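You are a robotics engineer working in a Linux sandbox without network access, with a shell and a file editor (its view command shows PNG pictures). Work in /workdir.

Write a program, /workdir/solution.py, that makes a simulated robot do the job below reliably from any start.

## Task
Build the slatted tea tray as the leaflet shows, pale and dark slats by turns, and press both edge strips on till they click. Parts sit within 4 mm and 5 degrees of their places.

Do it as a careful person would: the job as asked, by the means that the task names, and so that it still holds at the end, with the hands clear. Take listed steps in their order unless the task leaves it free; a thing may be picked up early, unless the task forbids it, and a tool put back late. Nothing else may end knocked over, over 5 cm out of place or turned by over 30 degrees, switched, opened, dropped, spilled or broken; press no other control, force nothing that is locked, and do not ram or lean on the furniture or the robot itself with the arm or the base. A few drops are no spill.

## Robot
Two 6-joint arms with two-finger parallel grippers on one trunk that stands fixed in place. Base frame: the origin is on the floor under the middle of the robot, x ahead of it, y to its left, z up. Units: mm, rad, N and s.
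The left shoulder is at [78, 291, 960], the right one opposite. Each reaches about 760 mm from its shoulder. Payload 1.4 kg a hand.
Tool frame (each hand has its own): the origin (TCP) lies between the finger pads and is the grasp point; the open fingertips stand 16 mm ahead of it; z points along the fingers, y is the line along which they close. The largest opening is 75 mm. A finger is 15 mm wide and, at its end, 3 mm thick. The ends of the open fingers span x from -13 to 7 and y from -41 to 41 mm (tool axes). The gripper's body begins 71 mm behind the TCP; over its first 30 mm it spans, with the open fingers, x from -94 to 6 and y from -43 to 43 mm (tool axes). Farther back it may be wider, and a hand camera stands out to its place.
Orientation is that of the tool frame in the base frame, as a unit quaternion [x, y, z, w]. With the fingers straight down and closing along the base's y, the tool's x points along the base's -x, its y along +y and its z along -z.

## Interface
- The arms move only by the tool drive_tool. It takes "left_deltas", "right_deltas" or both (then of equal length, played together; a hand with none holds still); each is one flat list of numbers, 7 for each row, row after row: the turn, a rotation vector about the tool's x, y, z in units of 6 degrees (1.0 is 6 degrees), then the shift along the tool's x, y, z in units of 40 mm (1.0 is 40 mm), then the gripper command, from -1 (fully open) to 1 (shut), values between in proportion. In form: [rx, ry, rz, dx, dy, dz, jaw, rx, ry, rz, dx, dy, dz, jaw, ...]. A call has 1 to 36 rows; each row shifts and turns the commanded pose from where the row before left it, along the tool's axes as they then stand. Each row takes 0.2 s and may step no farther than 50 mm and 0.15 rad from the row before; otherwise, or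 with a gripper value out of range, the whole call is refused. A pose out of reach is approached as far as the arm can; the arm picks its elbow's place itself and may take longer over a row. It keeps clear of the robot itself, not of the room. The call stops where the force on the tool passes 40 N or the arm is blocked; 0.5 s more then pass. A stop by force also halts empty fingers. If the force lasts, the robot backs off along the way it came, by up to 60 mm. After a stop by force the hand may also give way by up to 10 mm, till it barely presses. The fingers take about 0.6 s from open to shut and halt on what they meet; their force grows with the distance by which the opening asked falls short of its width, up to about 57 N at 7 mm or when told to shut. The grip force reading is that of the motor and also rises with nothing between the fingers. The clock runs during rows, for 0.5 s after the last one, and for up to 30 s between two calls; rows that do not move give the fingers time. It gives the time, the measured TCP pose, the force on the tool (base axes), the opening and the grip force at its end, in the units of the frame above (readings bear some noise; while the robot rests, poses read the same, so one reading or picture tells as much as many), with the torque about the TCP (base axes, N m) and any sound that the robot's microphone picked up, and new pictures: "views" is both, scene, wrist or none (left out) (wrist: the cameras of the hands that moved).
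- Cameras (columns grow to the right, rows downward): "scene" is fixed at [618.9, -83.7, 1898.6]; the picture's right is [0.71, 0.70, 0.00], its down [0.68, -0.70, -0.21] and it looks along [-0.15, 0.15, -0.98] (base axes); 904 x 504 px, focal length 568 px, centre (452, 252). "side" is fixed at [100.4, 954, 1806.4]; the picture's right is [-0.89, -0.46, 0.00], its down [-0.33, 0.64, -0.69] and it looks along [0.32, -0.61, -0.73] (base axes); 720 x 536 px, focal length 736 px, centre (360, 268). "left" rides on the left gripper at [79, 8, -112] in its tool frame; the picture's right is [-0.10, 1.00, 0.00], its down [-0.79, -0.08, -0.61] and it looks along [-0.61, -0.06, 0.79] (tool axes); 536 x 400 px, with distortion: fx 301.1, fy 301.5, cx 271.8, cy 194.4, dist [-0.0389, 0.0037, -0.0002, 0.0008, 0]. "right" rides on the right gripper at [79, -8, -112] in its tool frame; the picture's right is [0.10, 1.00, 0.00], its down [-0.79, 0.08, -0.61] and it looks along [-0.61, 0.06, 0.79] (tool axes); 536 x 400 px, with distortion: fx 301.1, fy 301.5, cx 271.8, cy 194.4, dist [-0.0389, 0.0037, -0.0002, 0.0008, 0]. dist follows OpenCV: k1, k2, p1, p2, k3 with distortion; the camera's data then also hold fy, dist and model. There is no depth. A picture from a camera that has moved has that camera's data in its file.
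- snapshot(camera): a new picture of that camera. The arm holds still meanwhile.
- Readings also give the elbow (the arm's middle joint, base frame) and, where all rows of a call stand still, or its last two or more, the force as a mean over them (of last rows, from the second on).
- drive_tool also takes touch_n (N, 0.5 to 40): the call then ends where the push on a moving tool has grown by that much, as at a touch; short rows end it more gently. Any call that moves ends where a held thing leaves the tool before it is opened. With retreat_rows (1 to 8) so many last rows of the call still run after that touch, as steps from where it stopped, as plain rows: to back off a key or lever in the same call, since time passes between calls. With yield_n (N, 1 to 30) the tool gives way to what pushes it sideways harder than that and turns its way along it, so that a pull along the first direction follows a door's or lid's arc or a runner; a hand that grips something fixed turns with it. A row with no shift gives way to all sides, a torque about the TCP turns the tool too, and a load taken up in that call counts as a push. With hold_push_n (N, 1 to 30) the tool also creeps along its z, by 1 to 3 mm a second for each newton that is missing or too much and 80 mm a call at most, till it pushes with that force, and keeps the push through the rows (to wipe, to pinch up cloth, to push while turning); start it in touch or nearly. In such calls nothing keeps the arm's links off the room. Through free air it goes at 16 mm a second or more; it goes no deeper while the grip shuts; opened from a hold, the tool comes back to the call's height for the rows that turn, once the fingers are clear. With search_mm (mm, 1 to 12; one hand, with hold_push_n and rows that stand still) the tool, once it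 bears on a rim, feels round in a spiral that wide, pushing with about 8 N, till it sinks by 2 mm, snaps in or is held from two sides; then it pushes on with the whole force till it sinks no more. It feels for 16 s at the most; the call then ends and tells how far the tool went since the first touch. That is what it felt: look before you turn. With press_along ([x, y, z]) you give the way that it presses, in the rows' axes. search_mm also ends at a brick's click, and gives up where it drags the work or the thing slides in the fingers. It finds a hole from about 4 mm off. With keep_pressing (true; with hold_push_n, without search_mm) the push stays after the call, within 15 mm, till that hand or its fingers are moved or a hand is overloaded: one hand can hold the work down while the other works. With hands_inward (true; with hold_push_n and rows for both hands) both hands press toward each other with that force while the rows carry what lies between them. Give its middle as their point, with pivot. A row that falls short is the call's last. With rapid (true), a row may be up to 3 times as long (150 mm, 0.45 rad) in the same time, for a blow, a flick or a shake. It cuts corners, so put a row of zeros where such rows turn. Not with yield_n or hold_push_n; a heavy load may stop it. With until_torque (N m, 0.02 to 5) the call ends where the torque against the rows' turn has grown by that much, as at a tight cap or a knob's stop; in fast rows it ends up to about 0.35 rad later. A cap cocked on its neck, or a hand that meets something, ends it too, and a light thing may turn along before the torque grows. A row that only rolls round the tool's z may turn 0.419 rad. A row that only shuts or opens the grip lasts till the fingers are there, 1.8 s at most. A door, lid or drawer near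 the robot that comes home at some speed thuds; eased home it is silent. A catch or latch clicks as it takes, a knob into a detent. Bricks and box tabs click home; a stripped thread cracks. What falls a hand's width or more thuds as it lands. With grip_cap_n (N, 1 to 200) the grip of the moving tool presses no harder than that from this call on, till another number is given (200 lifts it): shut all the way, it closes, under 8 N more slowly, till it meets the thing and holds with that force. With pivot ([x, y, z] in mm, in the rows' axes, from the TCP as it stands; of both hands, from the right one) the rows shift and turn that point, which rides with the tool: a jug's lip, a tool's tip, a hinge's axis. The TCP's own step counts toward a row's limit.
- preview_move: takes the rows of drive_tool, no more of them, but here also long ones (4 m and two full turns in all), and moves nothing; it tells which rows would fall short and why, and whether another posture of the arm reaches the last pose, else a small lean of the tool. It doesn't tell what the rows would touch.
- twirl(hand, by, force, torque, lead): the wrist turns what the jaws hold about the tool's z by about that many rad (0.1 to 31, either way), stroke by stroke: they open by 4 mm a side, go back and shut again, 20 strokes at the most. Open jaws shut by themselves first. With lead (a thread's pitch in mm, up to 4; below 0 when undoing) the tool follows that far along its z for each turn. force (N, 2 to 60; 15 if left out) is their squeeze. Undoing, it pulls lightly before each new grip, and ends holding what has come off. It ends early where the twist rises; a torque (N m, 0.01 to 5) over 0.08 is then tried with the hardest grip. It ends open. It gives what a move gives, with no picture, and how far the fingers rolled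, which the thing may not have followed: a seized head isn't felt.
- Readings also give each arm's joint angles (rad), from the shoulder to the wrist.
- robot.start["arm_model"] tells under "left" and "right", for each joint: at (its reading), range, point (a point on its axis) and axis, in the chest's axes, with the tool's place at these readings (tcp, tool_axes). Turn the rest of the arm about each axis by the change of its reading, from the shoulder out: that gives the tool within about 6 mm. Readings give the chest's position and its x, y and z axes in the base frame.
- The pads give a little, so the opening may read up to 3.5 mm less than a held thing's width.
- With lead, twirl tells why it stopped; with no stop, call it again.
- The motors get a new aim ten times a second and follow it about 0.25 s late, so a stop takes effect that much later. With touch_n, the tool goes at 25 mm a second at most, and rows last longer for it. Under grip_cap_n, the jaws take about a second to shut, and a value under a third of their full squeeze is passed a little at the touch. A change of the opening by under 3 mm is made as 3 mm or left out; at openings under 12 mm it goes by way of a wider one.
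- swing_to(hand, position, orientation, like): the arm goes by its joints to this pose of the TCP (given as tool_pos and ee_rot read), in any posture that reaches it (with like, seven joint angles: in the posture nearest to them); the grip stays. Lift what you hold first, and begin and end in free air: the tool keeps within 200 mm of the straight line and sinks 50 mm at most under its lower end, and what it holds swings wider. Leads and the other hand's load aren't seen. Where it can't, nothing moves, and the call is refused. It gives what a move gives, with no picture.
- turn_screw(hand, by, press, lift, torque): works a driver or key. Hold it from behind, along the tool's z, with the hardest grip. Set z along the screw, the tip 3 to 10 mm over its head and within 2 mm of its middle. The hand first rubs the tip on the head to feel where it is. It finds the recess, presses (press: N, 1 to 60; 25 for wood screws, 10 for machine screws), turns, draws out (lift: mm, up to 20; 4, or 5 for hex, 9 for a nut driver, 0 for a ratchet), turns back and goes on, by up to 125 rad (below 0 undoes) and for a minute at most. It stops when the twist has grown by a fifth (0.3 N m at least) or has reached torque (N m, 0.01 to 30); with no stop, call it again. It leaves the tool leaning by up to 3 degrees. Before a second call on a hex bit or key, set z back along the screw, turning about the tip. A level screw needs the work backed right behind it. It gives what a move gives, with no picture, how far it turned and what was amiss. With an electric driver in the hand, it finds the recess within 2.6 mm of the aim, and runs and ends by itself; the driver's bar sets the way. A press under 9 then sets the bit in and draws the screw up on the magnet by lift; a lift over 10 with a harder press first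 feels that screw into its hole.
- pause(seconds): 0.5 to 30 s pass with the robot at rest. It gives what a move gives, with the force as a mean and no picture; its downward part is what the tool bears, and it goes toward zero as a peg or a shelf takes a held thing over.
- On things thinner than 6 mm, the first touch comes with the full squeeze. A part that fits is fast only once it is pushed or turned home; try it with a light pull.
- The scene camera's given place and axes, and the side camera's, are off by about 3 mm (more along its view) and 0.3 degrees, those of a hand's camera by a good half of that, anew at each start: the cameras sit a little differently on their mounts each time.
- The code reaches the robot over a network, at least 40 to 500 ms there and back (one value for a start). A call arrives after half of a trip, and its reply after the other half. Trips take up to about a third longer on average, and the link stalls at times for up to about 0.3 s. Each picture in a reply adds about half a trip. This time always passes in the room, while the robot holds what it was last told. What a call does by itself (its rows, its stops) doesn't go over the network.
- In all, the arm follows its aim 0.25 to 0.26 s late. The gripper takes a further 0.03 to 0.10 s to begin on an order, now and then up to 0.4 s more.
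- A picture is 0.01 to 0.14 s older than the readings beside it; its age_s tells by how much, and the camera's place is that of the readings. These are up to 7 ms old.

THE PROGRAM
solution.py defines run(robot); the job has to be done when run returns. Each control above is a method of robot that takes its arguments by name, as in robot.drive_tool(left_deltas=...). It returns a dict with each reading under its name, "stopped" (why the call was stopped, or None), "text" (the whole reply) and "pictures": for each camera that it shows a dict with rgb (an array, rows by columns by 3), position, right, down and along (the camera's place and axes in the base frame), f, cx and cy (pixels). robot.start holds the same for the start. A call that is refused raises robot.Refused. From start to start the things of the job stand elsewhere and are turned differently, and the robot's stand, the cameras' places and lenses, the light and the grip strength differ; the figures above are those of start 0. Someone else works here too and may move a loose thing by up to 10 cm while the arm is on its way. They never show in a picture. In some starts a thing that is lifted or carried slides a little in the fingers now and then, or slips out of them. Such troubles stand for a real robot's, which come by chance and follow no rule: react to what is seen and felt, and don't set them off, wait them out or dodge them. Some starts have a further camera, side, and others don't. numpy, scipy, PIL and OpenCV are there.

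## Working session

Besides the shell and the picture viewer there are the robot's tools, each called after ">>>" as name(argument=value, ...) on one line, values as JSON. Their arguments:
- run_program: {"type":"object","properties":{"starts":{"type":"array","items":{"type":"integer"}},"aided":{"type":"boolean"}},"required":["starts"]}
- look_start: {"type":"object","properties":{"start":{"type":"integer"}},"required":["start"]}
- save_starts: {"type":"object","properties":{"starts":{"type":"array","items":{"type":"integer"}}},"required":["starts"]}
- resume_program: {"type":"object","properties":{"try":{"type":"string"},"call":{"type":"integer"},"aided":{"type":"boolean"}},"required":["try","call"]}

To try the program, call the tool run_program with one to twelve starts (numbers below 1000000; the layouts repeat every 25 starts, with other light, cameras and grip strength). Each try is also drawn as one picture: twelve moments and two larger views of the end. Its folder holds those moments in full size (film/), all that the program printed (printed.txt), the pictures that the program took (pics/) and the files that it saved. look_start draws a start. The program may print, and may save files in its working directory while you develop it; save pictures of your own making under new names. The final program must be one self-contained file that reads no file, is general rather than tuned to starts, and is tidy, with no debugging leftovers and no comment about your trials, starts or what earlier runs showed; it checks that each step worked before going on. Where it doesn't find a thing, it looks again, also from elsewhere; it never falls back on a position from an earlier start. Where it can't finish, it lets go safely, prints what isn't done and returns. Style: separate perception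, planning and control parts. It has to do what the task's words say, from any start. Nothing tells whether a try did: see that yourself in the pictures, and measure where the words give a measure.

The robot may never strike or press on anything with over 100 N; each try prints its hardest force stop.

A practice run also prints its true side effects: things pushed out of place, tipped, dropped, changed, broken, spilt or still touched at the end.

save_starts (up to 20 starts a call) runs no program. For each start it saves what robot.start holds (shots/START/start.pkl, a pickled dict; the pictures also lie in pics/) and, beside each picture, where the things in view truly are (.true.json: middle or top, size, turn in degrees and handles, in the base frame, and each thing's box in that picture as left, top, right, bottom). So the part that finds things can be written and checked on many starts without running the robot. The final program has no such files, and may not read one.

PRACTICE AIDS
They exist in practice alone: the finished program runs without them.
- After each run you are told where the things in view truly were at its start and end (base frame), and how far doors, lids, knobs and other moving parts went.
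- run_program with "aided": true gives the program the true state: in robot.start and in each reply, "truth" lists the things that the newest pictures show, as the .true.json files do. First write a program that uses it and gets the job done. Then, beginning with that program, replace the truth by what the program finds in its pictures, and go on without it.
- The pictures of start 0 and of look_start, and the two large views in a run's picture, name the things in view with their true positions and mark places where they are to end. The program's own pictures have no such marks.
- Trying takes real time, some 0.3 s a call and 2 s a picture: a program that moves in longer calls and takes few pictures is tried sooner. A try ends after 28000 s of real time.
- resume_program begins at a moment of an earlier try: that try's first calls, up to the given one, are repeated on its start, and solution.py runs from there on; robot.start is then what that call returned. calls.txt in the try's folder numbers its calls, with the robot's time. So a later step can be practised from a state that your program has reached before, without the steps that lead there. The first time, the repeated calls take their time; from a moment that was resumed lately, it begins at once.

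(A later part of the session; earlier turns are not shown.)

```bash
cd /workdir; cat src/g_plan.py src/d_survey.py
```

```text
# ======================================================================================
# Planning: grasps, free spots and pushes
# ======================================================================================

HALF_TURN = flat_pose(0, 0, 0, np.pi)
CLEAR_Z = TABLE_Z + PEG_Z + 16
FAR = 1e3


def clearance(world, tool, opening, ignore=(), rises=(0, 25, 50)):
    """The least distance from a hand, coming straight down to a pose, to the things round it."""
    points = transform(tool, hand_points(opening))
    if world.foreign[cells_of(points)].any():
        return -FAR
    least = transform(tool, BODY_POINTS)[:, 2].min() - TABLE_Z
    points = np.vstack([points + rise * UP for rise in rises])
    points = points[points[:, 2] < CLEAR_Z]
    for part in world.known():
        if part not in ignore and part.state != HELD and len(points):
            local = transform(inverse(part.pose), points)
            local = local[part.shape.bounds.depth(local) < 10]
            least = min(least, part.shape.depth(local).min()) if len(local) else least
    return least


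def shortfall(value, enough, least):
    """A cost that grows from 0 where there is enough to 1 at the least, and is infinite below."""
    return np.inf if value < least else max(0.0, (enough - value) / (enough - least)) ** 2


@dataclass(frozen=True)
class Grasp:
    """The fingers across a part, so far from its middle toward the hand's camera."""

    hand: Hand
    kind: Kind
    offset: float
    pitch: float

    @property
    def tool(self):
        """The tool's pose in the part's frame."""
        height = self.kind.tips_z + 16 * np.cos(self.pitch) + 7 * np.sin(self.pitch)
        return pose((-self.offset - 12 * np.sin(self.pitch), 0, height), hand_axes(0, self.pitch))

    @property
    def cost(self):
        return ((self.pitch - 12 * DEG) / (22 * DEG)) ** 2 + 0.6 * (self.offset / self.kind.grip_range) ** 2


@dataclass
class Stance:
    """A grasp at one pose of a part, with the opening that fits there."""

    grasp: Grasp
    where: np.ndarray
    opening: float
    cost: float

    @property
    def tool(self):
        return self.where @ self.grasp.tool


def usual_grasps(world, kind):
    return [Grasp(hand, kind, share * kind.grip_range, pitch) for hand in world.hands
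            for share in (-0.5, 0, 0.33, 0.66, 1) for pitch in np.arange(5 * DEG, kind.most_pitch + 0.01, 5 * DEG)]


def awkward_grasps(world, kind):
    """Grasps that will do to bring a part nearer: also by its end, and with the hand leaning far."""
    end = kind.grip_range if kind is PAN else min(kind.size[0] / 2 - 12, 90)
    return [Grasp(hand, kind, share * end, pitch * DEG) for hand in world.hands
            for share in (-1, -0.6, -0.3, 0, 0.3, 0.6, 0.8, 1) for pitch in (5, 15, 25, 32, 38, 43, 47)]


def stance(world, part, grasp, where, gaps, least_room, rise=0.0):
    """The better of the two ways round to have this grasp on the part at a pose, or None."""
    options = []
    for turned in (where, where @ HALF_TURN):
        tool = turned @ grasp.tool
        if grasp.hand.kinematics.solve(tool)[1] < -25:
            continue
        room = grasp.hand.room(tool)
        room = min(room, grasp.hand.room(shifted(tool, rise * UP))) if rise and room >= least_room else room
        for gap in gaps if room >= least_room else ():
            opening = grasp.kind.grip_width + 2 * gap
            clear = clearance(world, tool, opening, [part])
            cost = 2 * shortfall(room, 22, least_room) + shortfall(clear, 5, 1) + 0.08 * (gaps[0] - gap)
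            options.append(Stance(grasp, turned, opening, cost))
            if clear > 5:
                break
    return min((option for option in options if option.cost < np.inf), key=lambda option: option.cost, default=None)


def taking(world, part, grasp, where=None):
    return stance(world, part, grasp, part.pose if where is None else where, (9, 6, 4), 9)


def setting(world, part, grasp, where, rise=0.0):
    return stance(world, part, grasp, where, (4,), 8, rise)


def place_pose(world, kind, place):
    return world.frame.pose @ kind.places[place]


def seating(world, part, grasp, place):
    rise = max(part.kind.entry_z, WALL_Z) + 5 - part.kind.places[place][2, 3]
    return setting(world, part, grasp, place_pose(world, part.kind, place), rise)


@dataclass
class Transfer:
    """One hand takes a part and sets it down: in a place of the frame, or on the table."""

    part: Part
    take: Stance
    leave: Stance
    place: int = None

    @property
    def cost(self):
        return self.take.cost + self.leave.cost + self.take.grasp.cost


def cheapest(options):
    return min(options, key=lambda option: option.cost, default=None)


def uncovered(world, parts):
    """Those of the parts that no other one lies on."""
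    return [part for part in parts if not any(other.pose[2, 3] > part.pose[2, 3] + 6 and
                                              (other.footprint() & part.footprint()).any()
                                              for other in world.those(LOOSE))]


def plan_direct(world, kind, places):
    """The easiest way to bring a loose part of this kind straight into one of these places."""
    parts, options = uncovered(world, world.those(LOOSE, kind)), []
    for grasp in usual_grasps(world, kind) if parts else ():
        takes = [(part, take) for part in parts for take in [taking(world, part, grasp)] if take]
        for place in places if takes else ():
            leave = seating(world, parts[0], grasp, place)
            options += [Transfer(part, take, leave, place) for part, take in takes if leave]
    return cheapest(options)


def plan_move(world, part, where):
    """The easiest way to lay a part at a pose on the table."""
    pairs = ((taking(world, part, grasp), grasp) for grasp in usual_grasps(world, part.kind))
    pairs = [(take, setting(world, part, grasp, where)) for take, grasp in pairs if take]
    return cheapest([Transfer(part, take, leave) for take, leave in pairs if leave])


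def free_spots(world, part, margin):
    """Poses on the table where the part would lie this far from all else."""
    free = np.minimum(world.free_distance([part]) - margin, distance_inside(world.table) - 12)
    spots = GRID[::6, ::6].reshape(-1, 2)
    spine = np.linspace(-0.5, 0.5, 13) * (part.kind.size[0] - part.kind.size[1])
    for yaw in np.arange(0, np.pi, 15 * DEG):
        line = spots[:, None] + np.outer(spine, (np.cos(yaw), np.sin(yaw)))
        for x, y in spots[free[cells_of(line)].min(axis=1) > part.kind.size[1] / 2]:
            yield flat_pose(x, y, TABLE_Z, yaw)


def plan_put_down(world, hand):
    """The nearest free spot where a hand can lay its load, as it holds it."""
    part = hand.load
    grip = inverse(part.node.local)
    spots = [where @ turn for where in free_spots(world, part, 14) for turn in (np.eye(4), HALF_TURN)]

    def effort(where):
        radius, turn = np.linalg.norm(where[:2, 3] - hand.kinematics.base), wrap(yaw_of(where) - yaw_of(part.pose))
        return ((radius - 450) / 90) ** 2 + turn ** 2 + np.linalg.norm((where - part.pose)[:2, 3]) / 200

    for where in sorted(spots, key=effort)[:600]:
        if hand.room(where @ grip) > 12 and clearance(world, where @ grip, part.kind.grip_width + 12) > 4:
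            return where
    return None


def plan_relay(world, part, places):
    """A way to lay a part where a hand can take it on to one of the places."""
    takes = [take for grasp in awkward_grasps(world, part.kind) for take in [taking(world, part, grasp)] if take]
    takes = sorted(takes, key=lambda take: take.cost + 0.5 * take.grasp.cost)[:3]
    seats = [seating(world, part, grasp, place) for grasp in usual_grasps(world, part.kind) for place in places]
    seats = sorted(filter(None, seats), key=lambda seat: seat.cost + seat.grasp.cost)
    seats = [next(each for each in seats if each.grasp.pitch == pitch) for pitch in {seat.grasp.pitch for seat in seats}]
    seats.sort(key=lambda seat: seat.cost + seat.grasp.cost)
    if not takes or not seats:
        return None

    def awkwardness(where):
        total = np.linalg.norm((where - part.pose)[:2, 3]) / 400
        for grasp in (takes[0].grasp, seats[0].grasp):
            out = where[:2, 3] - grasp.hand.kinematics.base
            total += ((np.linalg.norm(out) - 450) / 90) ** 2 + 0.3 * np.sin(yaw_of(where) - np.arctan2(*out[::-1])) ** 2
        return total

    options = []
    for where in sorted(free_spots(world, part, 22), key=awkwardness)[:400]:
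        again = ((taking(world, part, seat.grasp, where), seat) for seat in seats)
        onward = min((Transfer(part, take, seat).cost for take, seat in again if take), default=None)
        for take in takes if onward is not None else ():
            leave = setting(world, part, take.grasp, where)
            if leave:
                options.append((leave.cost + onward + take.cost + 0.02 * len(options), Transfer(part, take, leave)))
                break
        if len(options) >= 20:
            break
    return min(options, key=lambda option: option[0])[1] if options else None


class Fitting:
    """The way of a held part into a place, told by how far its two bearing points lie from theirs.

    Such offsets are two rows of along, across and up. The end under the hand's camera goes in
    first, well clear of the wall before it, and is then drawn up to that wall to let in the other.
    """

    TILT, STEP, CAUGHT = np.array([0.0, 8.5]), 9.0, 4.0

    def __init__(self, world, part, place, where):
        self.world, self.part, self.kind, self.place = world, part, part.kind, place
        self.local = part.kind.places[place]
        if where[:3, 0] @ self.pose[:3, 0] < 0:
            self.local = self.local @ HALF_TURN
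        self.entry = self.kind.entry_z - self.local[2, 3]

    @property
    def pose(self):
        return self.world.frame.pose @ self.local

    def offsets(self):
        points = np.outer(SIDES, (self.kind.bearing, 0, 0))
        return transform(inverse(self.pose) @ self.part.pose, points) - points

    def heights(self):
        return self.offsets()[:, 2]

    def tool(self, offsets):
        """The pose of the tool that has the part at these offsets."""
        _, across, up = (offsets[1] - offsets[0]) / (2 * self.kind.bearing)
        return self.pose @ pose(offsets.mean(axis=0), rotation((0, -up, across))) @ inverse(self.part.node.local)

    def hover(self, rise=5.0):
        """The offsets at which the part is lined up, clear of walls and pegs."""
        height = max(self.kind.entry_z, WALL_Z) + rise - self.local[2, 3]
        return np.c_[np.full(2, self.kind.end_room), np.zeros(2), height + self.TILT]

    def inside(self):
        return self.heights() < self.entry - self.CAUGHT

    def next_landing(self, aside):
        """The offsets from which the next landing starts, those it aims at, and which ends are in doubt."""
        heights, inside, room = self.heights(), self.inside(), self.kind.end_room
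        if inside.all():
            along, doubtful = 0.0, np.ones(2, bool)
            start, goal = np.full(2, heights.max() + 3), np.full(2, max(heights.max() - 14, self.kind.rest_z - 7))
        elif inside.any():
            along, doubtful = -room if inside[0] else room, ~inside
            start, goal = np.where(inside, self.entry - self.STEP - 1, self.entry + 4), np.full(2, self.entry - self.STEP)
        else:
            along, doubtful = room, np.ones(2, bool)
            start, goal = self.entry + 3 + self.TILT, self.entry - self.STEP + self.TILT
        flat = np.c_[np.full(2, along), aside * doubtful]
        return np.c_[flat, start], np.c_[flat, goal], doubtful

    def sweep(self, goal, doubtful):
        """Offsets that wipe the doubtful ends to and fro across their openings, or round them for pegs."""
        phases = np.linspace(0, 4 * np.pi, 17)[1:]
        sizes = np.interp(phases, (0, 1.5, 6, 4 * np.pi), (3, 6.5, 6, 0))
        wipes = np.c_[sizes * np.cos(phases) * (self.kind.end_room == 0) * 0.7, sizes * np.sin(phases), 0 * phases]
        return [goal + np.outer(doubtful, wipe) for wipe in wipes]

    def is_down(self):
        return self.heights().max() < self.kind.rest_z + self.kind.leeway

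    def is_in(self):
        return self.is_down() and (np.abs(self.offsets()[:, :2]) < 3.5).all()


def front_spot(world, strips):
    """Where a strip lies along the table's front edge, before the frame."""
    free = np.minimum(world.free_distance(strips + [world.frame]) - 6, distance_inside(world.table) - 7)
    spine = np.c_[np.zeros(19), np.linspace(-140, 140, 19)]
    sideways = sorted(np.arange(-60, 61, 10), key=abs)
    for x, shift in itertools.product(np.arange(GRID[0, 0, 0], world.frame.pose[0, 3], 2.0), sideways):
        y = world.frame.pose[1, 3] + shift
        if free[cells_of(spine + (x, y))].min() > STRIP.size[1] / 2:
            return flat_pose(x, y, TABLE_Z, 90 * DEG)
    return None


def frame_spot(world):
    """The pose nearest the robot to which the frame can be drawn, square to it, leaving finger room."""
    frame, options = world.frame, []
    yaw = yaw_of(frame.pose) + wrap(90 * DEG - yaw_of(frame.pose), np.pi)
    wanted = {STRIP: 26, BEARER: 22}
    gaps = [(distance_inside(~part.footprint()), wanted.get(part.kind, 8), 3 if part.kind is STRIP else 1)
            for part in world.those(LOOSE) if part is not frame]
    gaps += [(distance_inside(world.table), 10, 3), (distance_inside(~world.foreign), 10, 3)]
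    body = np.stack(np.meshgrid(np.linspace(-150, 150, 31), np.linspace(-91, 91, 19), [0]), axis=-1).reshape(-1, 3)
    x, y = frame.pose[:2, 3]
    for nearer, aside in itertools.product(np.arange(0, 300, 4), np.arange(-40, 41, 5)):
        where = flat_pose(x - nearer, y + aside, TABLE_Z, yaw)
        cells = cells_of(transform(where, body))
        crowding = sum(weight * max(0, gap - distance[cells].min()) for distance, gap, weight in gaps)
        options.append((max(x - nearer, 420) + 0.15 * abs(aside) + 0.1 * abs(y + aside) + 1.5 * crowding, where))
    return min(options, key=lambda option: option[0])[1]


def plan_pull(world, goal):
    """The hand, and its pose in the frame's axes, that best draws the frame by a long wall."""
    options = []
    for hand, side, along, turn, pitch in itertools.product(world.hands, SIDES, (-30, 0, 30), (0, np.pi), (10, 18, 25, 32)):
        grip = pose((along, side * (INNER_Y + 91) / 2, WALL_Z - 10), hand_axes(turn, pitch * DEG))
        room = min(hand.room(where @ grip) for where in (world.frame.pose, goal))
        if room > 4 and clearance(world, world.frame.pose @ grip, 40, [world.frame]) > 2:
            options.append((2 * shortfall(room, 22, 4) + (along / 30) ** 2 + (pitch / 30) ** 2, hand, grip))
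    return min(options, key=lambda option: option[0])[1:] if options else None


def fingertips_at(point, axes):
    return pose(point - axes @ TIP, axes)


@dataclass
class Push:
    """The shut fingertips go down at one pose and then along the table by a shift."""

    hand: Hand
    tool: np.ndarray
    shift: np.ndarray
    cost: float


def plan_hook(world, part):
    """A push that brings a part which lies beyond any grasp nearer: from behind it, or else on its end."""
    hand = min(world.hands, key=lambda hand: np.linalg.norm(part.pose[:2, 3] - hand.kinematics.base))
    out = np.r_[part.pose[:2, 3] - hand.kinematics.base, 0]
    along, across = (part.pose[:3, k] * np.sign(part.pose[:3, k] @ out) for k in (0, 1))
    length, width = part.kind.size[:2] / 2
    radius, out = np.linalg.norm(out), unit(out)
    slant = along @ out
    pushes = [(-share * length * along + (width + behind) * across, -unit(across + out), reach, cost + extra)
              for behind, extra in ((11, 0), (7, 0.6), (4, 1.5))
              for share, reach, cost in ((0, np.clip(radius - 460, 50, 130), 6 * slant ** 2), (0.35, 80, 1.5), (0.75, 60, 2))]
    pushes += [(end * (length + 14) * along - 2 * across, -unit(end * along + 0.6 * across), 55, 6 + end * slant)
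               for end in SIDES]
    options = []
    for (offset, way, reach, cost), lean, spin in itertools.product(pushes, range(10, 62, 3), (-85, 85)):
        point = part.pose[:3, 3] + offset + 4.5 * UP
        heading = np.arctan2(*(point[:2] - hand.kinematics.base)[::-1])
        tool = fingertips_at(point, hand_axes(heading, lean * DEG) @ rotation((0, 0, spin * DEG)))
        if hand.kinematics.solve(tool)[1] < -25 or way @ tool[:3, 0] < -0.5:
            continue
        cost += shortfall(hand.room(tool), 12, 2) + (lean / 40) ** 2
        if cost < np.inf:
            clear = min(clearance(world, shifted(tool, share * reach * way), 0, [part]) for share in (0, 0.5))
            options.append(Push(hand, tool, reach * way, cost + shortfall(clear, 5, 0)))
    return cheapest([option for option in options if option.cost < np.inf])


def plan_press(world, point):
    """The hand and pose whose shut fingertips press most squarely on a point."""
    options = []
    for hand, yaw, pitch in itertools.product(world.hands, range(-60, 61, 30), range(8, 41, 4)):
        heading = np.arctan2(*(point[:2] - hand.kinematics.base)[::-1])
        axes = hand_axes(heading, pitch * DEG) @ rotation((0, 0, yaw * DEG))
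        tool = fingertips_at(point, axes)
        cost = shortfall(hand.room(tool), 25, 6) + (pitch / 20) ** 2 + (yaw / 90) ** 2
        options.append(Push(hand, tool, -UP, cost))
    return cheapest([option for option in options if option.cost < np.inf])


def park_pose(hand):
    return hand.kinematics.from_polar(hand.side * 62 * DEG, 250, 990, 0, 5 * DEG)


def watch_pose(hand, point, distance=275.0):
    """A pose from which the hand's camera looks at a point from the hand's own side."""
    bearing = -hand.side * 58 * DEG
    position = point[:2] - distance * np.array([np.cos(bearing), np.sin(bearing)])
    return pose(np.r_[position, TABLE_Z + 190], hand_axes(bearing, 28 * DEG))


def lookout_poses(world, hand):
    """Poses from which a hand's camera surveys its half of the table."""
    y = world.frame.pose[1, 3] if world.frame.state != LOST else 0.0
    return [pose((x, y + hand.side * aside, TABLE_Z + height), hand_axes(-hand.side * yaw * DEG, pitch * DEG))
            for x, aside, height, yaw, pitch in ((390, 130, 200, 30, 10), (420, 230, 150, 85, 15), (500, 270, 200, 0, 25))]


# ======================================================================================
# Perception: finding parts, and free room, in a picture of the whole table
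# ======================================================================================

CELL = 3.0
GRID = np.stack(np.meshgrid(np.arange(220, 920, CELL), np.arange(-680, 760, CELL), indexing="ij"), axis=-1)


def cells_of(points):
    """Row and column in the table's grid."""
    cells = np.rint((np.asarray(points)[..., :2] - GRID[0, 0]) / CELL).astype(int)
    return tuple(np.moveaxis(np.clip(cells, 0, np.array(GRID.shape[:2]) - 1), -1, 0))


def fill_hull(points):
    mask = np.zeros(GRID.shape[:2], np.uint8)
    corners = np.rint((points[:, 1::-1] - GRID[0, 0, ::-1]) / CELL * 16).astype(np.int32)
    return cv2.fillConvexPoly(mask, cv2.convexHull(corners), 1, shift=4) > 0


def distance_inside(mask):
    """How far each cell lies from the mask's border, in mm."""
    return (cv2.distanceTransform(mask.astype(np.uint8), cv2.DIST_L2, 5) - 0.5) * CELL


def grown(mask, margin):
    return distance_inside(~mask) <= margin


def ramp(values, low, high):
    return np.clip((values - low) / (high - low), 0, 1)


def template(size, yaw, smear):
    """Averaging kernels for a rectangle's inside, surround and ends. Its height smears it sideways."""
    half = np.ceil((np.hypot(*size[:2]) / 2 + np.linalg.norm(smear) + 20) / CELL)
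    cells = np.dstack(np.mgrid[-half:half + 1, -half:half + 1]) * CELL
    beyond = np.array([np.abs((cells + share * smear) @ rotation((0, 0, yaw))[:2, :2]) - size[:2] / 2
                       for share in (-0.5, 0, 0.5)])
    outside = beyond.max(axis=-1).min(axis=0)
    kernels = (ramp(outside, 0.5, -2.5) * ramp(outside, -30, -27), ramp(outside, 1.5, 4.5) * ramp(outside, 11, 8),
               ramp(outside, 4, 7) * ramp(outside, 20, 17) * ramp(beyond[1, ..., 1], 0.5, -2.5))
    return [(kernel / kernel.sum()).astype(np.float32) for kernel in kernels]


class TopView:
    """A picture laid out on the table's grid and sorted into materials."""

    LEAST_SCORE = 0.6

    def __init__(self, view):
        self.view = view
        cells = np.dstack([GRID, np.full(GRID.shape[:2], TABLE_Z)])
        self.open = view.cast(cells.reshape(-1, 3), [])[0].reshape(GRID.shape[:2]) > 0.98
        self.table_colour = self._table_colour()
        self.bare = self.materials(0.0)[TABLE] > 0.5

    def _colours(self, height):
        pixels = self.view.project(np.dstack([GRID, np.full(GRID.shape[:2], TABLE_Z + height)]))
        return self.view.colours(pixels) + 4.0, self.view.contains(pixels) & self.open

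    def _table_colour(self):
        """The bare table's colour in each cell, as the light falls."""
        colours, seen = self._colours(0.0)
        logs = np.log(colours)
        middle = seen & (np.abs(GRID - (520, 30)) < (210, 480)).all(axis=-1)
        if middle.sum() < 500:
            return COLOURS[TABLE]
        usual = np.median(logs[middle & (logs[..., 2] >= np.percentile(logs[middle][:, 2], 45))], axis=0)
        x, y = ((GRID - GRID[middle].mean(axis=0)) / 400).transpose(2, 0, 1)
        terms, light = np.stack([np.ones_like(x), x, y, y * y], axis=-1), 0.0
        for tolerance in (0.25, 0.15, 0.12):
            miss = logs - usual - light
            alike = middle & (np.abs(miss[..., 1]) < tolerance) & (np.abs(miss[..., 0] - miss[..., 2]) < tolerance / 2.5)
            known = terms[alike]
            light = terms @ np.linalg.solve(known.T @ known + 5 * np.eye(4), known.T @ (logs[alike] - usual))
        return np.exp(usual + np.clip(light, -0.5, 0.5))

    def materials(self, height):
        """For each material, how much each cell looks like it at this height over the table."""
        colours, seen = self._colours(height)
        red, light, blue = np.log(colours / self.table_colour).astype(np.float32).transpose(2, 0, 1)
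        redder, yellower = cv2.medianBlur(red - light, 3), cv2.medianBlur(light - blue, 3)
        dim = seen * ramp(light, -0.25, -0.45)
        brown = dim * ramp(redder, 0.04, 0.1) * ramp(redder - yellower, 0.0, 0.07)
        return {TABLE: seen * ramp(light, -0.6, -0.45) * ramp(np.abs(yellower - 0.02), 0.085, 0.055)
                * ramp(redder, 0.09, 0.05),
                PALE: seen * ramp(yellower, 0.08, 0.18) * ramp(yellower - redder, -0.03, 0.04),
                DARK: brown * ramp(redder, 0.14, 0.24), WALNUT: brown,
                BLACK: dim * ramp(yellower, 0.0, -0.05) * ramp(redder, 0.06, 0.02)}

    def silhouette(self, body, height):
        """The cells that a body covers in the picture."""
        origin = self.view.node.pose[:3, 3]
        corners = [solid.corners for solid in body.shape.solids if solid.material != BRASS]
        rays = transform(body.pose, np.vstack(corners)) - origin
        return fill_hull(origin + rays * ((TABLE_Z + height - origin[2]) / np.minimum(rays[:, 2:], -1.0)))

    def shows_gone(self, body):
        """Whether there is bare table where the body should show."""
        return distance_inside(self.silhouette(body, 0.0) & self.bare).max() > 6

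    def table_top(self):
        """The cells within the table's outline."""
        core = distance_inside(self.bare) > 8
        _, labels, stats, _ = cv2.connectedComponentsWithStats(core.astype(np.uint8))
        pieces = np.flatnonzero(stats[1:, cv2.CC_STAT_AREA] > 0.15 * stats[1:, cv2.CC_STAT_AREA].max()) + 1
        return fill_hull(GRID[self.bare & grown(np.isin(labels, pieces), 12)])

    def find(self, kind, count, known, table, materials):
        """The likeliest poses for so many parts of a kind, away from the bodies already known."""
        height = min(kind.size[2], WALL_Z)
        maps = self.materials(height / 2)
        taken = np.zeros(GRID.shape[:2], bool)
        for body in known:
            taken |= self.silhouette(body, height / 2)
        alike = (np.max([maps[material] for material in materials], axis=0) * ~taken).astype(np.float32)
        inside = alike + np.float32(0.4) * taken
        around = (np.maximum(maps[TABLE], 0.7 * taken) * table + 0.7 * ~table * (1 - inside)).astype(np.float32)
        sight = np.array([520, 30, TABLE_Z]) - self.view.node.pose[:3, 3]
        smear = sight[:2] / sight[2] * height * (height > 30)
        yaws = np.linspace(0, np.pi, int(kind.size[0] / 4), endpoint=False)
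        scores = np.array([sum(weight * cv2.filter2D(image, -1, kernel) for weight, image, kernel in
                               zip((1, 1, -0.6), (inside, around, alike * table), template(kind.size, yaw, smear))) - 1
                           for yaw in yaws])
        scores *= distance_inside(table) > 6
        found = []
        while len(found) < count and scores.max() > self.LEAST_SCORE:
            turn, row, column = np.unravel_index(scores.argmax(), scores.shape)
            found.append(flat_pose(*GRID[row, column], TABLE_Z, yaws[turn]))
            scores *= ~grown(fill_hull(transform(found[-1], kind.shape.bounds.corners)), 9)
        return found
```

```bash
cd /workdir; cat src/c_fit.py src/e_kinematics.py; cat dev/show.sh dev/trace.py
```

```text
# ======================================================================================
# Perception: fitting the models' edges to pictures
# ======================================================================================

class Node:
    """An uncertain pose, relative to its parent. With no spread it is taken as known."""

    def __init__(self, local, sigma=None, parent=None):
        self.local, self.parent = local, parent
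        self.expect(local, sigma)

    def expect(self, local, sigma):
        """Sets the prior, from six standard deviations or from their covariance."""
        self.local = self.mean = local
        self.covariance = np.diag(np.square(sigma)) if np.ndim(sigma) == 1 else sigma
        self.information = None if sigma is None else np.linalg.inv(self.covariance)

    @property
    def pose(self):
        return self.local if self.parent is None else self.parent.pose @ self.local

    def chain(self):
        return [self] + (self.parent.chain() if self.parent else [])


class Body:
    """A shape that rides on a node."""

    def __init__(self, shape, node):
        self.shape, self.node = shape, node

    @property
    def pose(self):
        return self.node.pose


class View:
    """A picture with its camera, the robot's bodies that may hide things, and where the table is bare."""

    def __init__(self, picture, node, screens=(), ground=None):
        self.image = cv2.GaussianBlur(picture["rgb"].astype(np.float32), (0, 0), 0.6)
        self.focal = np.array([picture["f"], picture.get("fy", picture["f"])])
        self.centre = np.array([picture["cx"], picture["cy"]]) - 0.5
        self.lens = np.asarray(picture.get("dist", np.zeros(5)), float)
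        self.node, self.screens, self.ground = node, list(screens), ground

    def project(self, points):
        """Pixels of points given in the base frame; far off the picture for those out of view."""
        seen = transform(inverse(self.node.pose), points)
        depth = np.maximum(seen[..., 2], 1.0)
        x, y = seen[..., 0] / depth, seen[..., 1] / depth
        k1, k2, p1, p2, _ = self.lens
        square = np.minimum(x * x + y * y, 4.0)
        radial = 1 + square * (k1 + square * k2)
        bent = np.stack([x * radial + 2 * p1 * x * y + p2 * (square + 2 * x * x),
                         y * radial + p1 * (square + 2 * y * y) + 2 * p2 * x * y], axis=-1)
        return np.where(((seen[..., 2] > 20) & (square < 4))[..., None], bent * self.focal + self.centre, -1e4)

    def contains(self, pixels, margin=3):
        height, width = self.image.shape[:2]
        return ((pixels >= margin) & (pixels <= np.array([width, height]) - 1 - margin)).all(axis=-1)

    def colours(self, pixels):
        """Colours at a table of pixels."""
        return cv2.remap(self.image, pixels.astype(np.float32), None, cv2.INTER_LINEAR,
                         borderMode=cv2.BORDER_REPLICATE)

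    def cast(self, targets, bodies):
        """What the camera sees toward each target: the share of the way, material and normal."""
        origin = self.node.pose[:3, 3]
        rays = targets - origin
        share = np.where(rays[:, 2] < -1e-6, (TABLE_Z - 0.3 - origin[2]) / np.minimum(rays[:, 2], -1e-6), 1e6)
        material, normal = np.full(len(rays), TABLE), np.tile(UP, (len(rays), 1))
        if self.ground is not None:
            material[~self.ground[cells_of(origin + rays * share[:, None])]] = OTHER
        for body in list(bodies) + self.screens:
            place = body.pose
            start, local = transform(inverse(place), origin), rays @ place[:3, :3]
            near = np.arange(len(rays))
            if body.shape.bounds.depth(start) > 0:
                near = np.flatnonzero(np.isfinite(body.shape.bounds.hit(start, local)[0]))
            for solid in body.shape.solids if len(near) else ():
                entry, face = solid.hit(start, local[near])
                nearer = entry < share[near]
                rows = near[nearer]
                share[rows], material[rows] = entry[nearer], solid.material
                normal[rows] = face[nearer] @ place[:3, :3].T
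        return share, material, normal


SINK = 1.0


def expected_colour(material, normal):
    return COLOURS[material] * (0.6 + 0.4 * np.clip(normal[:, 2:], -0.3, 1))


def hue(colours):
    """Two colour ratios, which shade leaves as they are."""
    return -np.diff(np.log(colours + 4), axis=-1)


class Outline:
    """The edge points of one body that one view should show, and the step in colour across each."""

    LEAST_CONTRAST = 18.0
    CLEAR_HUE_STEP = 0.25

    def __init__(self, view, body, bodies):
        self.view, self.body = view, body
        shape, place = body.shape, body.pose
        points = transform(place, shape.points)
        self.resting = np.outer(points[:, 2] < TABLE_Z + FEET_Z + 0.5, UP)
        sight = unit(view.node.pose[:3, 3] - points) @ place[:3, :3]
        facing = np.maximum((sight * shape.first_faces).sum(1), (sight * shape.second_faces).sum(1))
        self.rows = np.flatnonzero((facing > 0.05) & view.contains(view.project(points)))
        self.contrast, self.hue_step = np.zeros((0, 3)), np.zeros((0, 2))
        if len(self.rows):
            self._keep_visible(points[self.rows], bodies)
        self.found = self.normals = np.zeros((len(self.rows), 2))
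        self.weights = np.zeros(len(self.rows))

    def _keep_visible(self, points, bodies):
        view = self.view
        sight = points - view.node.pose[:3, 3]
        distance = np.linalg.norm(sight, axis=1)
        across = unit(np.cross(sight, self.body.shape.tangents[self.rows] @ self.body.pose[:3, :3].T))
        pixel = across * (distance / view.focal[0])[:, None]
        offsets = (-2.2, -0.3, 0.3, 2.2, 0.0)
        targets = np.vstack([points + offset * pixel for offset in offsets])
        share, material, normal = view.cast(targets, bodies)
        colour = expected_colour(material, normal).reshape(len(offsets), -1, 3)
        share, material = share.reshape(len(offsets), -1), material.reshape(len(offsets), -1)
        contrast = colour[2] - colour[1]
        size = np.linalg.norm(contrast, axis=1)
        beside = np.linalg.norm(colour[0] - colour[1], axis=1) + np.linalg.norm(colour[3] - colour[2], axis=1)
        keep = ((1 - share[4]) * distance < 0.6) & (material != OTHER).all(axis=0) & (size > self.LEAST_CONTRAST)
        keep &= beside < 0.8 * size
        toward = view.project(points + pixel) - view.project(points)
        self.rows = self.rows[keep]
        flip = np.sign((self.geometry()[2] * toward[keep]).sum(1))
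        self.contrast = contrast[keep] * flip[:, None]
        self.hue_step = (hue(colour[2]) - hue(colour[1]))[keep] * flip[:, None]

    def __len__(self):
        return len(self.rows)

    def points(self):
        """The points in the base frame. Edges that rest on the table show a little above it."""
        return transform(self.body.pose, self.body.shape.points[self.rows]) + self.resting[self.rows] * SINK

    def geometry(self):
        """The points in the base frame, their pixels, the edges' normals and spacing in pixels."""
        shape, place, points = self.body.shape, self.body.pose, self.points()
        pixels = self.view.project(points)
        along = (self.view.project(points + 0.1 * shape.tangents[self.rows] @ place[:3, :3].T) - pixels) * 10
        return points, pixels, unit(along[:, ::-1] * (1, -1)), np.linalg.norm(along, axis=1)

    def response(self, reach):
        """How much the picture looks like the expected step, each half pixel along the normals.

        Shadows may turn a step in brightness round, so between unlike hues it is the hue that tells.
        """
        _, pixels, normals, spacing = self.geometry()
        offsets = np.arange(-reach - 1.5, reach + 1.51, 0.5)
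        line = pixels[:, None] + offsets[:, None] * normals[:, None]
        along = (normals[:, ::-1] * (1, -1) * np.minimum(spacing / 3, 2.0)[:, None])[:, None]
        profile = sum(self.view.colours(line + k * along) for k in (-1, 0, 1)) / 3
        steps, hues = profile[:, 5:-1] - profile[:, 1:-5], hue(profile)
        size, hue_size = (np.linalg.norm(step, axis=1)[:, None] for step in (self.contrast, self.hue_step))
        agreement = np.einsum("nkc,nc->nk", hues[:, 6:] - hues[:, :-6], self.hue_step) / np.maximum(hue_size, 0.1) ** 2
        by_hue = hue_size > self.CLEAR_HUE_STEP
        steepness = np.where(by_hue, np.linalg.norm(steps, axis=2), np.einsum("nkc,nc->nk", steps, unit(self.contrast)))
        strength = steepness * np.where(by_hue, np.clip(2.5 * agreement - 0.25, -1, 1), 1)
        size = np.where(by_hue, np.minimum(size, 60), size)
        return offsets[3:-3], strength / size, size[:, 0], steepness

    def measure(self, reach):
        """Seeks each point's edge within so many pixels."""
        _, pixels, self.normals, spacing = self.geometry()
        offsets, response, size, steepness = self.response(reach)
        middle = response[:, 1:-1]
        peaks = (middle >= response[:, :-2]) & (middle > response[:, 2:]) & (middle > 0.1) & (middle * size[:, None] > 5)
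        score = np.where(peaks, np.minimum(middle, 0.45) * np.exp(-(offsets[1:-1] / reach) ** 2), 0)
        rows, best = np.arange(len(self)), score.argmax(axis=1) + 1
        before, peak, after = (steepness[rows, best + k] for k in (-1, 0, 1))
        fine = np.clip(0.25 * (after - before) / np.maximum(2 * peak - before - after, 1e-6), -0.6, 0.6)
        self.found = pixels + (offsets[best] + fine)[:, None] * self.normals
        self.weights = (score.max(axis=1) > 0) * np.minimum(spacing / 6, 1) * np.clip(response[rows, best] * size / 30, 0, 1)
        self.weights *= 1 - 0.8 * self.resting[self.rows, 2]

    def misses(self):
        """How far, in pixels, each point lies from the edge found for it."""
        return ((self.geometry()[1] - self.found) * self.normals).sum(1)

    def crosswise(self):
        """Which of the points lie on edges that tell the body's place along its length."""
        return np.abs(unit(self.body.shape.tangents[self.rows])[:, 0]) < 0.8

    def support(self, ends_only=False):
        """How many points lie on an edge in the picture, and of how many. Faint edges count less."""
        worth = np.where(np.linalg.norm(self.hue_step, axis=1) > 0.1, 1.0, 0.3) * (self.crosswise() if ends_only else 1)
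        return np.array([worth @ ((self.weights > 0) & (np.abs(self.misses()) < 1.2)), worth.sum()])

    def jacobians(self):
        """For each uncertain node, how the misses change with a step of it."""
        points = self.points()
        pixels = self.view.project(points)
        slope = np.stack([((self.view.project(points + 0.05 * axis) - pixels) * self.normals).sum(1) * 20
                          for axis in np.eye(3)], axis=1)
        of_body, of_view = self.body.node.chain(), self.view.node.chain()
        for node in of_body + of_view:
            if node.information is not None and (node in of_body) != (node in of_view):
                place = node.pose
                local = slope @ place[:3, :3] * (1 if node in of_body else -1)
                yield node, np.c_[local, np.cross(transform(inverse(place), points), local)]


PIXEL_NOISE = 0.8


def adjust(outlines, nodes, tolerance):
    """One robust Gauss-Newton step on the nodes. Returns the posterior information matrix."""
    where = {node: slice(6 * k, 6 * k + 6) for k, node in enumerate(nodes)}
    information, gradient = np.zeros((6 * len(nodes),) * 2), np.zeros(6 * len(nodes))
    for node, block in where.items():
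        information[block, block] += node.information
        gradient[block] += node.information @ step_between(node.mean, node.local)
    for outline in outlines:
        misses = outline.misses()
        weights = outline.weights / (1 + (misses / tolerance) ** 2) ** 2 / PIXEL_NOISE ** 2
        blocks = [(where[node], jacobian) for node, jacobian in outline.jacobians() if node in where]
        for block, jacobian in blocks:
            gradient[block] += jacobian.T @ (weights * misses)
            for other, second in blocks:
                information[block, other] += jacobian.T @ (weights[:, None] * second)
    step = -np.linalg.solve(information, gradient)
    for node, block in where.items():
        node.local = node.local @ step_pose(step[block])
    return information


def outlines_of(views, targets, bodies):
    every = (Outline(view, body, bodies) for view in views for body in targets)
    return [outline for outline in every if len(outline)]


def fit(views, targets, bodies, nodes, reaches=((8, 5), (3, 2))):
    """Moves the nodes till the targets' edges lie on those in the pictures. Returns the outlines."""
    for stage in reaches:
        outlines = outlines_of(views, targets, bodies)
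        for reach in stage:
            for outline in outlines:
                outline.measure(reach)
            for share in (0.8, 0.5):
                information = adjust(outlines, nodes, share * reach)
    covariance = np.linalg.inv(information)
    for k, node in enumerate(nodes):
        node.covariance = covariance[6 * k:6 * k + 6, 6 * k:6 * k + 6]
    return outlines


def camera_pose(picture):
    u, _, v = np.linalg.svd(np.c_[picture["right"], picture["down"], picture["along"]])
    return pose(picture["position"], u @ v)


def hand_bodies(node, opening, own_camera):
    bodies = [Body(PALM, node)] + [Body(FINGERS[side], Node(pose((0, side * opening / 2, 0)), parent=node))
                                   for side in SIDES]
    return bodies if own_camera else bodies + [Body(CAMERA_MOUNT, node)]


def slide_search(view, outlines, reach, turns=(0.0,)):
    """The turn of the camera that lays the outlines best on the picture's edges."""
    blurred = cv2.GaussianBlur(view.image, (0, 0), 2.0)
    slopes = np.dstack([cv2.Sobel(blurred, -1, 1, 0), cv2.Sobel(blurred, -1, 0, 1)]) / 8
    points, _, normals, spacing = (np.concatenate(x) for x in zip(*(o.geometry() for o in outlines)))
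    contrast = np.vstack([o.contrast for o in outlines])
    pick = np.flatnonzero(np.diff(np.floor(np.cumsum(spacing) / max(spacing.sum() / 400, 6)), prepend=0))
    size = np.linalg.norm(contrast[pick], axis=1)
    pattern = (normals[pick, :, None] * (contrast[pick] / size[:, None] ** 2)[:, None]).reshape(-1, 6)
    seen = transform(inverse(view.node.pose), points[pick])
    angles = np.arange(-reach, reach + 1e-9, 2.5 / view.focal[0])
    best = (-np.inf, None)
    for turn, tilt in itertools.product(turns, angles):
        vectors = np.c_[np.full(len(angles), tilt), angles, np.full(len(angles), turn)]
        turned = np.einsum("nj,kji->kni", seen, Rotation.from_rotvec(vectors).as_matrix())
        pixels = view.project(transform(view.node.pose, turned))
        column, row = np.clip(np.rint(pixels), 0, np.array(slopes.shape[1::-1]) - 1).astype(int).transpose(2, 0, 1)
        response = np.clip((slopes[row, column] * pattern).sum(-1) * 6, -0.3, 0.7) * view.contains(pixels)
        scores = response @ np.minimum(size / 120, 1)
        if scores.max() > best[0]:
            best = (scores.max(), vectors[scores.argmax()])
    return pose(axes=rotation(best[1]))


def length_search(body, outlines, reach):
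    """The shift of a body along its length that lays its ends and marks best on the pictures' edges."""
    start, shifts, scores = body.node.local, np.arange(-reach, reach + 0.1, 0.5), []
    crosswise = [outline.crosswise() for outline in outlines]
    for shift in shifts:
        body.node.local = start @ pose((shift, 0, 0))
        scores.append(sum((np.clip(outline.response(0)[1][rows, 0], -0.2, 0.7)
                           * np.minimum(outline.geometry()[3][rows] / 6, 1)).sum()
                          for outline, rows in zip(outlines, crosswise)))
    body.node.local = start
    scores = np.array(scores)
    return shifts[scores.argmax()] if scores.max() > 1.3 * scores[np.abs(shifts) <= 1].max() + 0.6 else 0.0


# ======================================================================================
# Planning: an arm's kinematics, and how far its hand truly lies from its readings
# ======================================================================================

def angle_about(axis, start, end):
    return np.arctan2(np.linalg.det([axis, start, end]), start @ end - (axis @ start) * (axis @ end))


class Kinematics:
    """A base swing, three parallel joints and a two-joint wrist, from the robot's own arm model."""

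    def __init__(self, model, chest):
        used = [k for k, axis in enumerate(model["axis"]) if np.any(axis)]
        self.at, self.limits = np.array(model["at"])[used], np.array(model["range"])[used]
        self.axes, self.points = unit(np.array(model["axis"])[used]), np.array(model["point"])[used] + chest
        self.rest = pose(np.add(model["tcp"], chest), Rotation.from_matrix(np.transpose(model["tool_axes"])).as_matrix())
        self.wrist = self.points[5] + self.axes[5] * ((self.points[4] - self.points[5]) @ self.axes[5])
        self.base = self.points[0, :2]
        self.links = np.diff(self.points[1:4], axis=0)
        self.lengths = np.linalg.norm(self.links, axis=1)

    def solve(self, tool):
        """The joint angles for a pose, and the room in mm that the tightest joint has left."""
        base, shoulder, _, wrist_hinge = self.points[:4]
        swing_axis, hinge, _, _, side_axis, roll_axis = self.axes
        move = tool @ inverse(self.rest)
        wrist = transform(move, self.wrist) - base
        swing = angle_about(swing_axis, self.wrist - base, wrist)
        back = rotation(-swing * swing_axis)
        turned = back @ move[:3, :3]
        side = np.arcsin(np.clip(hinge @ turned @ roll_axis, -1, 1)) - np.arcsin(hinge @ roll_axis)
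        side *= np.sign(np.linalg.det([hinge, side_axis, roll_axis]))
        sideways = rotation(side * side_axis)
        tilt = angle_about(hinge, sideways @ roll_axis, turned @ roll_axis)
        tilted = rotation(tilt * hinge)
        roll = angle_about(roll_axis, side_axis, (tilted @ sideways).T @ turned @ side_axis)
        span = base + back @ wrist - tilted @ (self.wrist - wrist_hinge) - shoulder
        cosine = (span @ span - self.lengths @ self.lengths) / (2 * self.lengths.prod())
        bend = np.arccos(np.clip(cosine, -1, 1)) - angle_about(hinge, *self.links)
        lift = angle_about(hinge, self.links[0] + rotation(bend * hinge) @ self.links[1], span)
        joints = wrap(self.at + (swing, lift, bend, tilt - lift - bend, side, roll))
        to_limits = min((joints - self.limits[:, 0]).min(), (self.limits[:, 1] - joints).min())
        return joints, min(self.lengths.sum() - np.linalg.norm(span), 100 * (to_limits - 0.1))

    def frames(self, joints):
        """The joints' axes and points at these angles."""
        move, axes, points = np.eye(4), [], []
        for axis, point, angle in zip(self.axes, self.points, joints - self.at):
            axes.append(move[:3, :3] @ axis)
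            points.append(transform(move, point))
            turn = rotation(angle * axis)
            move = move @ pose(point - turn @ point, turn)
        return np.array(axes), np.array(points)

    def polar(self, tool):
        """A pose as heading, radius and height about the arm's base, and the hand's three angles."""
        x, y = tool[:2, 3] - self.base
        heading, (yaw, pitch, roll) = np.arctan2(y, x), hand_angles(tool[:3, :3])
        return np.array([heading, np.hypot(x, y), tool[2, 3], wrap(yaw - heading), pitch, roll])

    def from_polar(self, heading, radius, z, yaw, pitch=0.0, roll=0.0):
        position = np.r_[self.base + radius * np.array([np.cos(heading), np.sin(heading)]), z]
        return pose(position, hand_axes(heading + yaw, pitch, roll))

    def within_reach(self, tool, room=1.0):
        """The pose itself, or the nearest in or out along the radius that the arm reaches."""
        outward = np.r_[unit(tool[:2, 3] - self.base), 0]
        for shift in sorted(np.arange(-200, 100, 2.0), key=abs):
            if self.solve(shifted(tool, shift * outward))[1] >= room:
                return shifted(tool, shift * outward)
        return None


class Calibration:
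    """Learns the true tool pose from the hand camera: a Kalman filter over the arm's faults.

    These are the joints' offsets, scales and play, the seat of the base and of the tool, and a
    remainder that holds only near the place where it was seen.
    """

    REMAINDER = spread(1.0, 0.25)
    PER_LOOK = spread(0.6, 0.15)

    def __init__(self, kinematics, reading):
        self.kinematics, self.reading = kinematics, reading
        sigma = np.r_[np.repeat((2.5, 0.7), 6) * DEG, np.array([0.15, 0.03, 0.08, 0.05, 0.08, 0.1]) * DEG,
                      spread(10, 1), spread(3, 1.5), self.REMAINDER]
        self.faults, self.covariance = np.zeros(len(sigma)), np.diag(sigma ** 2)
        self.play = np.zeros(6)

    def follow(self, reading):
        """Notes that the arm has moved."""
        turned = self.kinematics.solve(reading)[0] - self.kinematics.solve(self.reading)[0]
        self.play = np.clip(self.play + turned / (0.2 * DEG), -1, 1)
        travel = np.linalg.norm(step_between(self.reading, reading) * np.repeat((1, 200), 3))
        keep = np.ones(len(self.faults))
        keep[-6:] = np.exp(-travel / 300)
        self.faults *= keep
        self.covariance *= np.outer(keep, keep)
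        self.covariance[-6:, -6:] += np.diag((1 - keep[-6:] ** 2) * self.REMAINDER ** 2)
        self.reading = reading

    def _effects(self, reading):
        """The step of the tool, in its own axes, for each fault."""
        joints = self.kinematics.solve(reading)[0]
        axes, points = self.kinematics.frames(joints)
        axes, points = np.vstack([axes, np.eye(3)]), np.vstack([points, np.tile(points[0], (3, 1))])
        back = reading[:3, :3]
        turns = np.c_[np.cross(axes, reading[:3, 3] - points) @ back, axes @ back].T
        return np.c_[turns[:, :6], turns[:, :6] * (joints - (0, 0.7, 1.2, 1.0, 1.57, 0)), turns[:, :6] * self.play,
                     np.r_[back.T, np.zeros((3, 3))], turns[:, 6:], np.eye(6), np.eye(6)]

    def true_pose(self, reading):
        return reading @ step_pose(self._effects(reading) @ self.faults)

    def reading_for(self, true, rounds=3):
        reading = true
        for _ in range(rounds):
            reading = true @ inverse(step_pose(self._effects(reading) @ self.faults))
        return reading

    def move_tool(self, shift):
        self.faults[-12:-9] += shift

    def expect(self, node):
        """Sets the tool's node to what is known before a picture is fitted."""
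        self.covariance[-6:, -6:] += np.diag(self.PER_LOOK ** 2)
        effects = self._effects(self.reading)
        node.expect(self.true_pose(self.reading), effects @ self.covariance @ effects.T)

    def learn(self, node):
        effects = self._effects(self.reading)
        gain = self.covariance @ effects.T @ node.information
        self.faults += gain @ (step_between(self.reading, node.local) - effects @ self.faults)
        self.covariance -= gain @ (np.linalg.inv(node.information) - node.covariance) @ gain.T
#!/bin/bash
# show.sh run [from [to]]
d=$(ls -d /workdir/runs/$1* | head -1)
grep -v '^ *$' $d/trace.txt | sed -n "${2:-1},${3:-9999}p" | sed -E 's/ +/ /g; s/\[ /[/g; s/ \]/]/g; s/^ *([0-9.]+) (#[0-9]+) \. //; s/^ *[0-9.]+ #[0-9]+ //; s/([0-9])\.([] ])/\1\2/g; s/\.0([] ])/\1/g;  s/\] \[/][/g; s/ e \[/e[/; s/ F \[/F[/' | cut -c1-${W:-210}
import pickle, time, traceback, os
np.set_printoptions(precision=1, suppress=True, linewidth=220)
_T={'t':0,'n':0,'calls':0,'depth':0,'w':None,'looks':[]}
_L=open('trace.txt','w') if __name__!='__main__' and 'Rec' not in globals() and os.environ.get('OFFLINE') is None else None
def _p(*a): print('%6.1f #%d'%(_T['t'],_T['calls']),' '*_T['depth'],*a,file=_L,flush=True)
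def _d(P): return '(%.1f %.1f %.1f|%.1f)'%(*P[:3,3],yaw_of(P)/DEG)
def _s(x):
    if isinstance(x,Part): return x.kind.name+_d(x.pose)
    if isinstance(x,(Hand,Kind)): return x.name
    if isinstance(x,Transfer): return '%s %s off%.0f p%.0f open%.0f ->%s pl%s c%.1f/%.1f'%(_s(x.part),x.take.grasp.hand.name,x.take.grasp.offset,x.take.grasp.pitch/DEG,x.take.opening,_d(x.leave.where),x.place,x.take.cost,x.leave.cost)
    if isinstance(x,Push): return 'push %s %s %s by %s c%.1f'%(x.hand.name,x.tool[:3,3],np.array(hand_angles(x.tool[:3,:3]))/DEG,x.shift,x.cost)
    if isinstance(x,np.ndarray) and x.shape==(4,4): return _d(x)
    if isinstance(x,float): return '%.1f'%x
    return str(x) if isinstance(x,(int,bool,np.bool_,str)) else ''
def _trace(cls,name,after=None):
    f=getattr(cls,name)
    def g(self,*a,**k):
        if not after: _p(name,*[_s(x) for x in a])
        _T['depth']+=1
        try: r=f(self,*a,**k)
        except Mishap as e:
            if not hasattr(e,'told'): e.told=1; _p('MISHAP',e)
            raise
        finally: _T['depth']-=1
        if after: after(self,r,*a,**k)
        return r
    setattr(cls,name,g)
for n in ('survey','look_round','carry_out','pull_frame','hook','press_strip','_work_in','recover','put_down'): _trace(Worker,n)
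def _after_drive(self,r,*a,**k):
    h=self.hand; e=miss_between(self.command,h.reading); line=''
    w=_T['w']
    if h.load and _T.get('local') is not None: line=str(_T['local'].offsets().ravel())
    snd=['HEARD '+self.heard] if self.heard else []
    _p('.',h.name[0],h.pose[:3,3],'e',e[:3],e[3:]/DEG,'F',self.force,'o%.1f'%h.opening,line,*snd)
_trace(Arm,'drive',_after_drive)
_fi=Fitting.__init__
def _finit(self,*a): _fi(self,*a); _T['local']=_T['fit']=self
Fitting.__init__=_finit
_trace(Arm,'follow')
_trace(Hand,'_move_tool',lambda self,r,s:_p('tool',self.name,s))
_fs=World._follow_slide
def _follow(self,part,views):
    g=part.node.mean; t=time.time(); _fs(self,part,views)
    if part.node.mean is not g:
        s=step_between(g,part.node.mean); _p('SLID',s[:3],s[3:]/DEG,'%.1fs'%(time.time()-t))
World._follow_slide=_follow
_lg=Worker.let_go
def _let(self,*a): _T['local']=None; _T['last']=a[0].load; return _lg(self,*a)
Worker.let_go=_let
_acc=World._accept
def _accept(self,views,outlines):
    ch={h.name[0]:step_between(h.node.mean,h.node.local) for h in views}
    im=overlay(views,outlines)
    mv={p:step_between(p.node.mean,p.node.local) for p in self.known()}
    r=_acc(self,views,outlines); _T['n']+=1
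    cv2.imwrite('look%03d.jpg'%_T['n'],im)
    line=' '.join('%s%s%s'%(k,v[:3],v[3:]/DEG) for k,v in ch.items())
    ms=' '.join('%s%d'%(p.kind.name[:2],p.match*100)+('*' if np.linalg.norm(mv[p][:3])>1.5 else '') for p in self.known() if p.match is not None and (p.match<0.75 or p.state==HELD or p.kind is FRAME or np.linalg.norm(mv[p][:3])>1.5))
    for p in self.those(SEATED):
        if p.match is not None and p is _T.get('last'): line+=' seat%s'%_T['fit'].offsets().ravel()
    for h in views:
        if h.load:
            line+=' grip%s%s'%(mv[h.load][:3],mv[h.load][3:]/DEG)
            if _T.get('local') is not None: line+=' off'+str(_T['local'].offsets().ravel())
    lw=_T.get('lw')
    if lw: line+=' M%s/%s'%tuple('-' if m is None else '%d'%(m*100) for m in (lw.match,lw.ends_match))
    _p('LOOK',_T['n'],'ok' if r else 'FAILED',line,ms)
    return r
World._accept=_accept
_tk=Worker.take
def _take(self,*a): _T['last']=_T['local']=None; return _tk(self,*a)
Worker.take=_take
_lk=World.look
def _look(self,pictures,lengthwise=None):
    _T['lw']=lengthwise
    _T['looks'].append((dump_world(self),{h.name:dict(p,rgb=int(p['rgb'].sum())) for h,p in pictures.items()},self.parts.index(lengthwise) if lengthwise else None))
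    return _lk(self,pictures,lengthwise)
World.look=_look
_trace(World,'survey',lambda self,r,v:_p('SURVEY',*[_s(p) if p.state==LOOSE else p.state for p in self.parts]))
_ph=plan_hook
def plan_hook(*a):
    r=_ph(*a); _p(_s(r)); return r
class _Robot:
    def __init__(s,r): s.r=r; s.start=r.start; s.Refused=r.Refused
    def __getattr__(s,n):
        def g(**k):
            r=getattr(s.r,n)(**k); _T['calls']+=1; _T['t']=r.get('t',_T['t']); return r
        return g
_wi=Worker.__init__
def _init(self,robot): _wi(self,robot); _T['w']=self
Worker.__init__=_init
Job.MOST_MISHAPS=6
_run=run
def run(robot):
    t=time.time()
    try: _run(_Robot(robot))
    except Exception as e: _p(traceback.format_exc()); print('EXC',repr(e))
    w=_T['w'].world
    pickle.dump((robot.start,_T['looks'],dump_world(w)),open('looks.pkl','wb'))
    print('END cpu %.0f wall %.0f'%(time.process_time(),time.time()-t),[p.state for p in w.parts].count(SEATED),'seated',sum(p.clicked for p in w.parts),'clicked')
```

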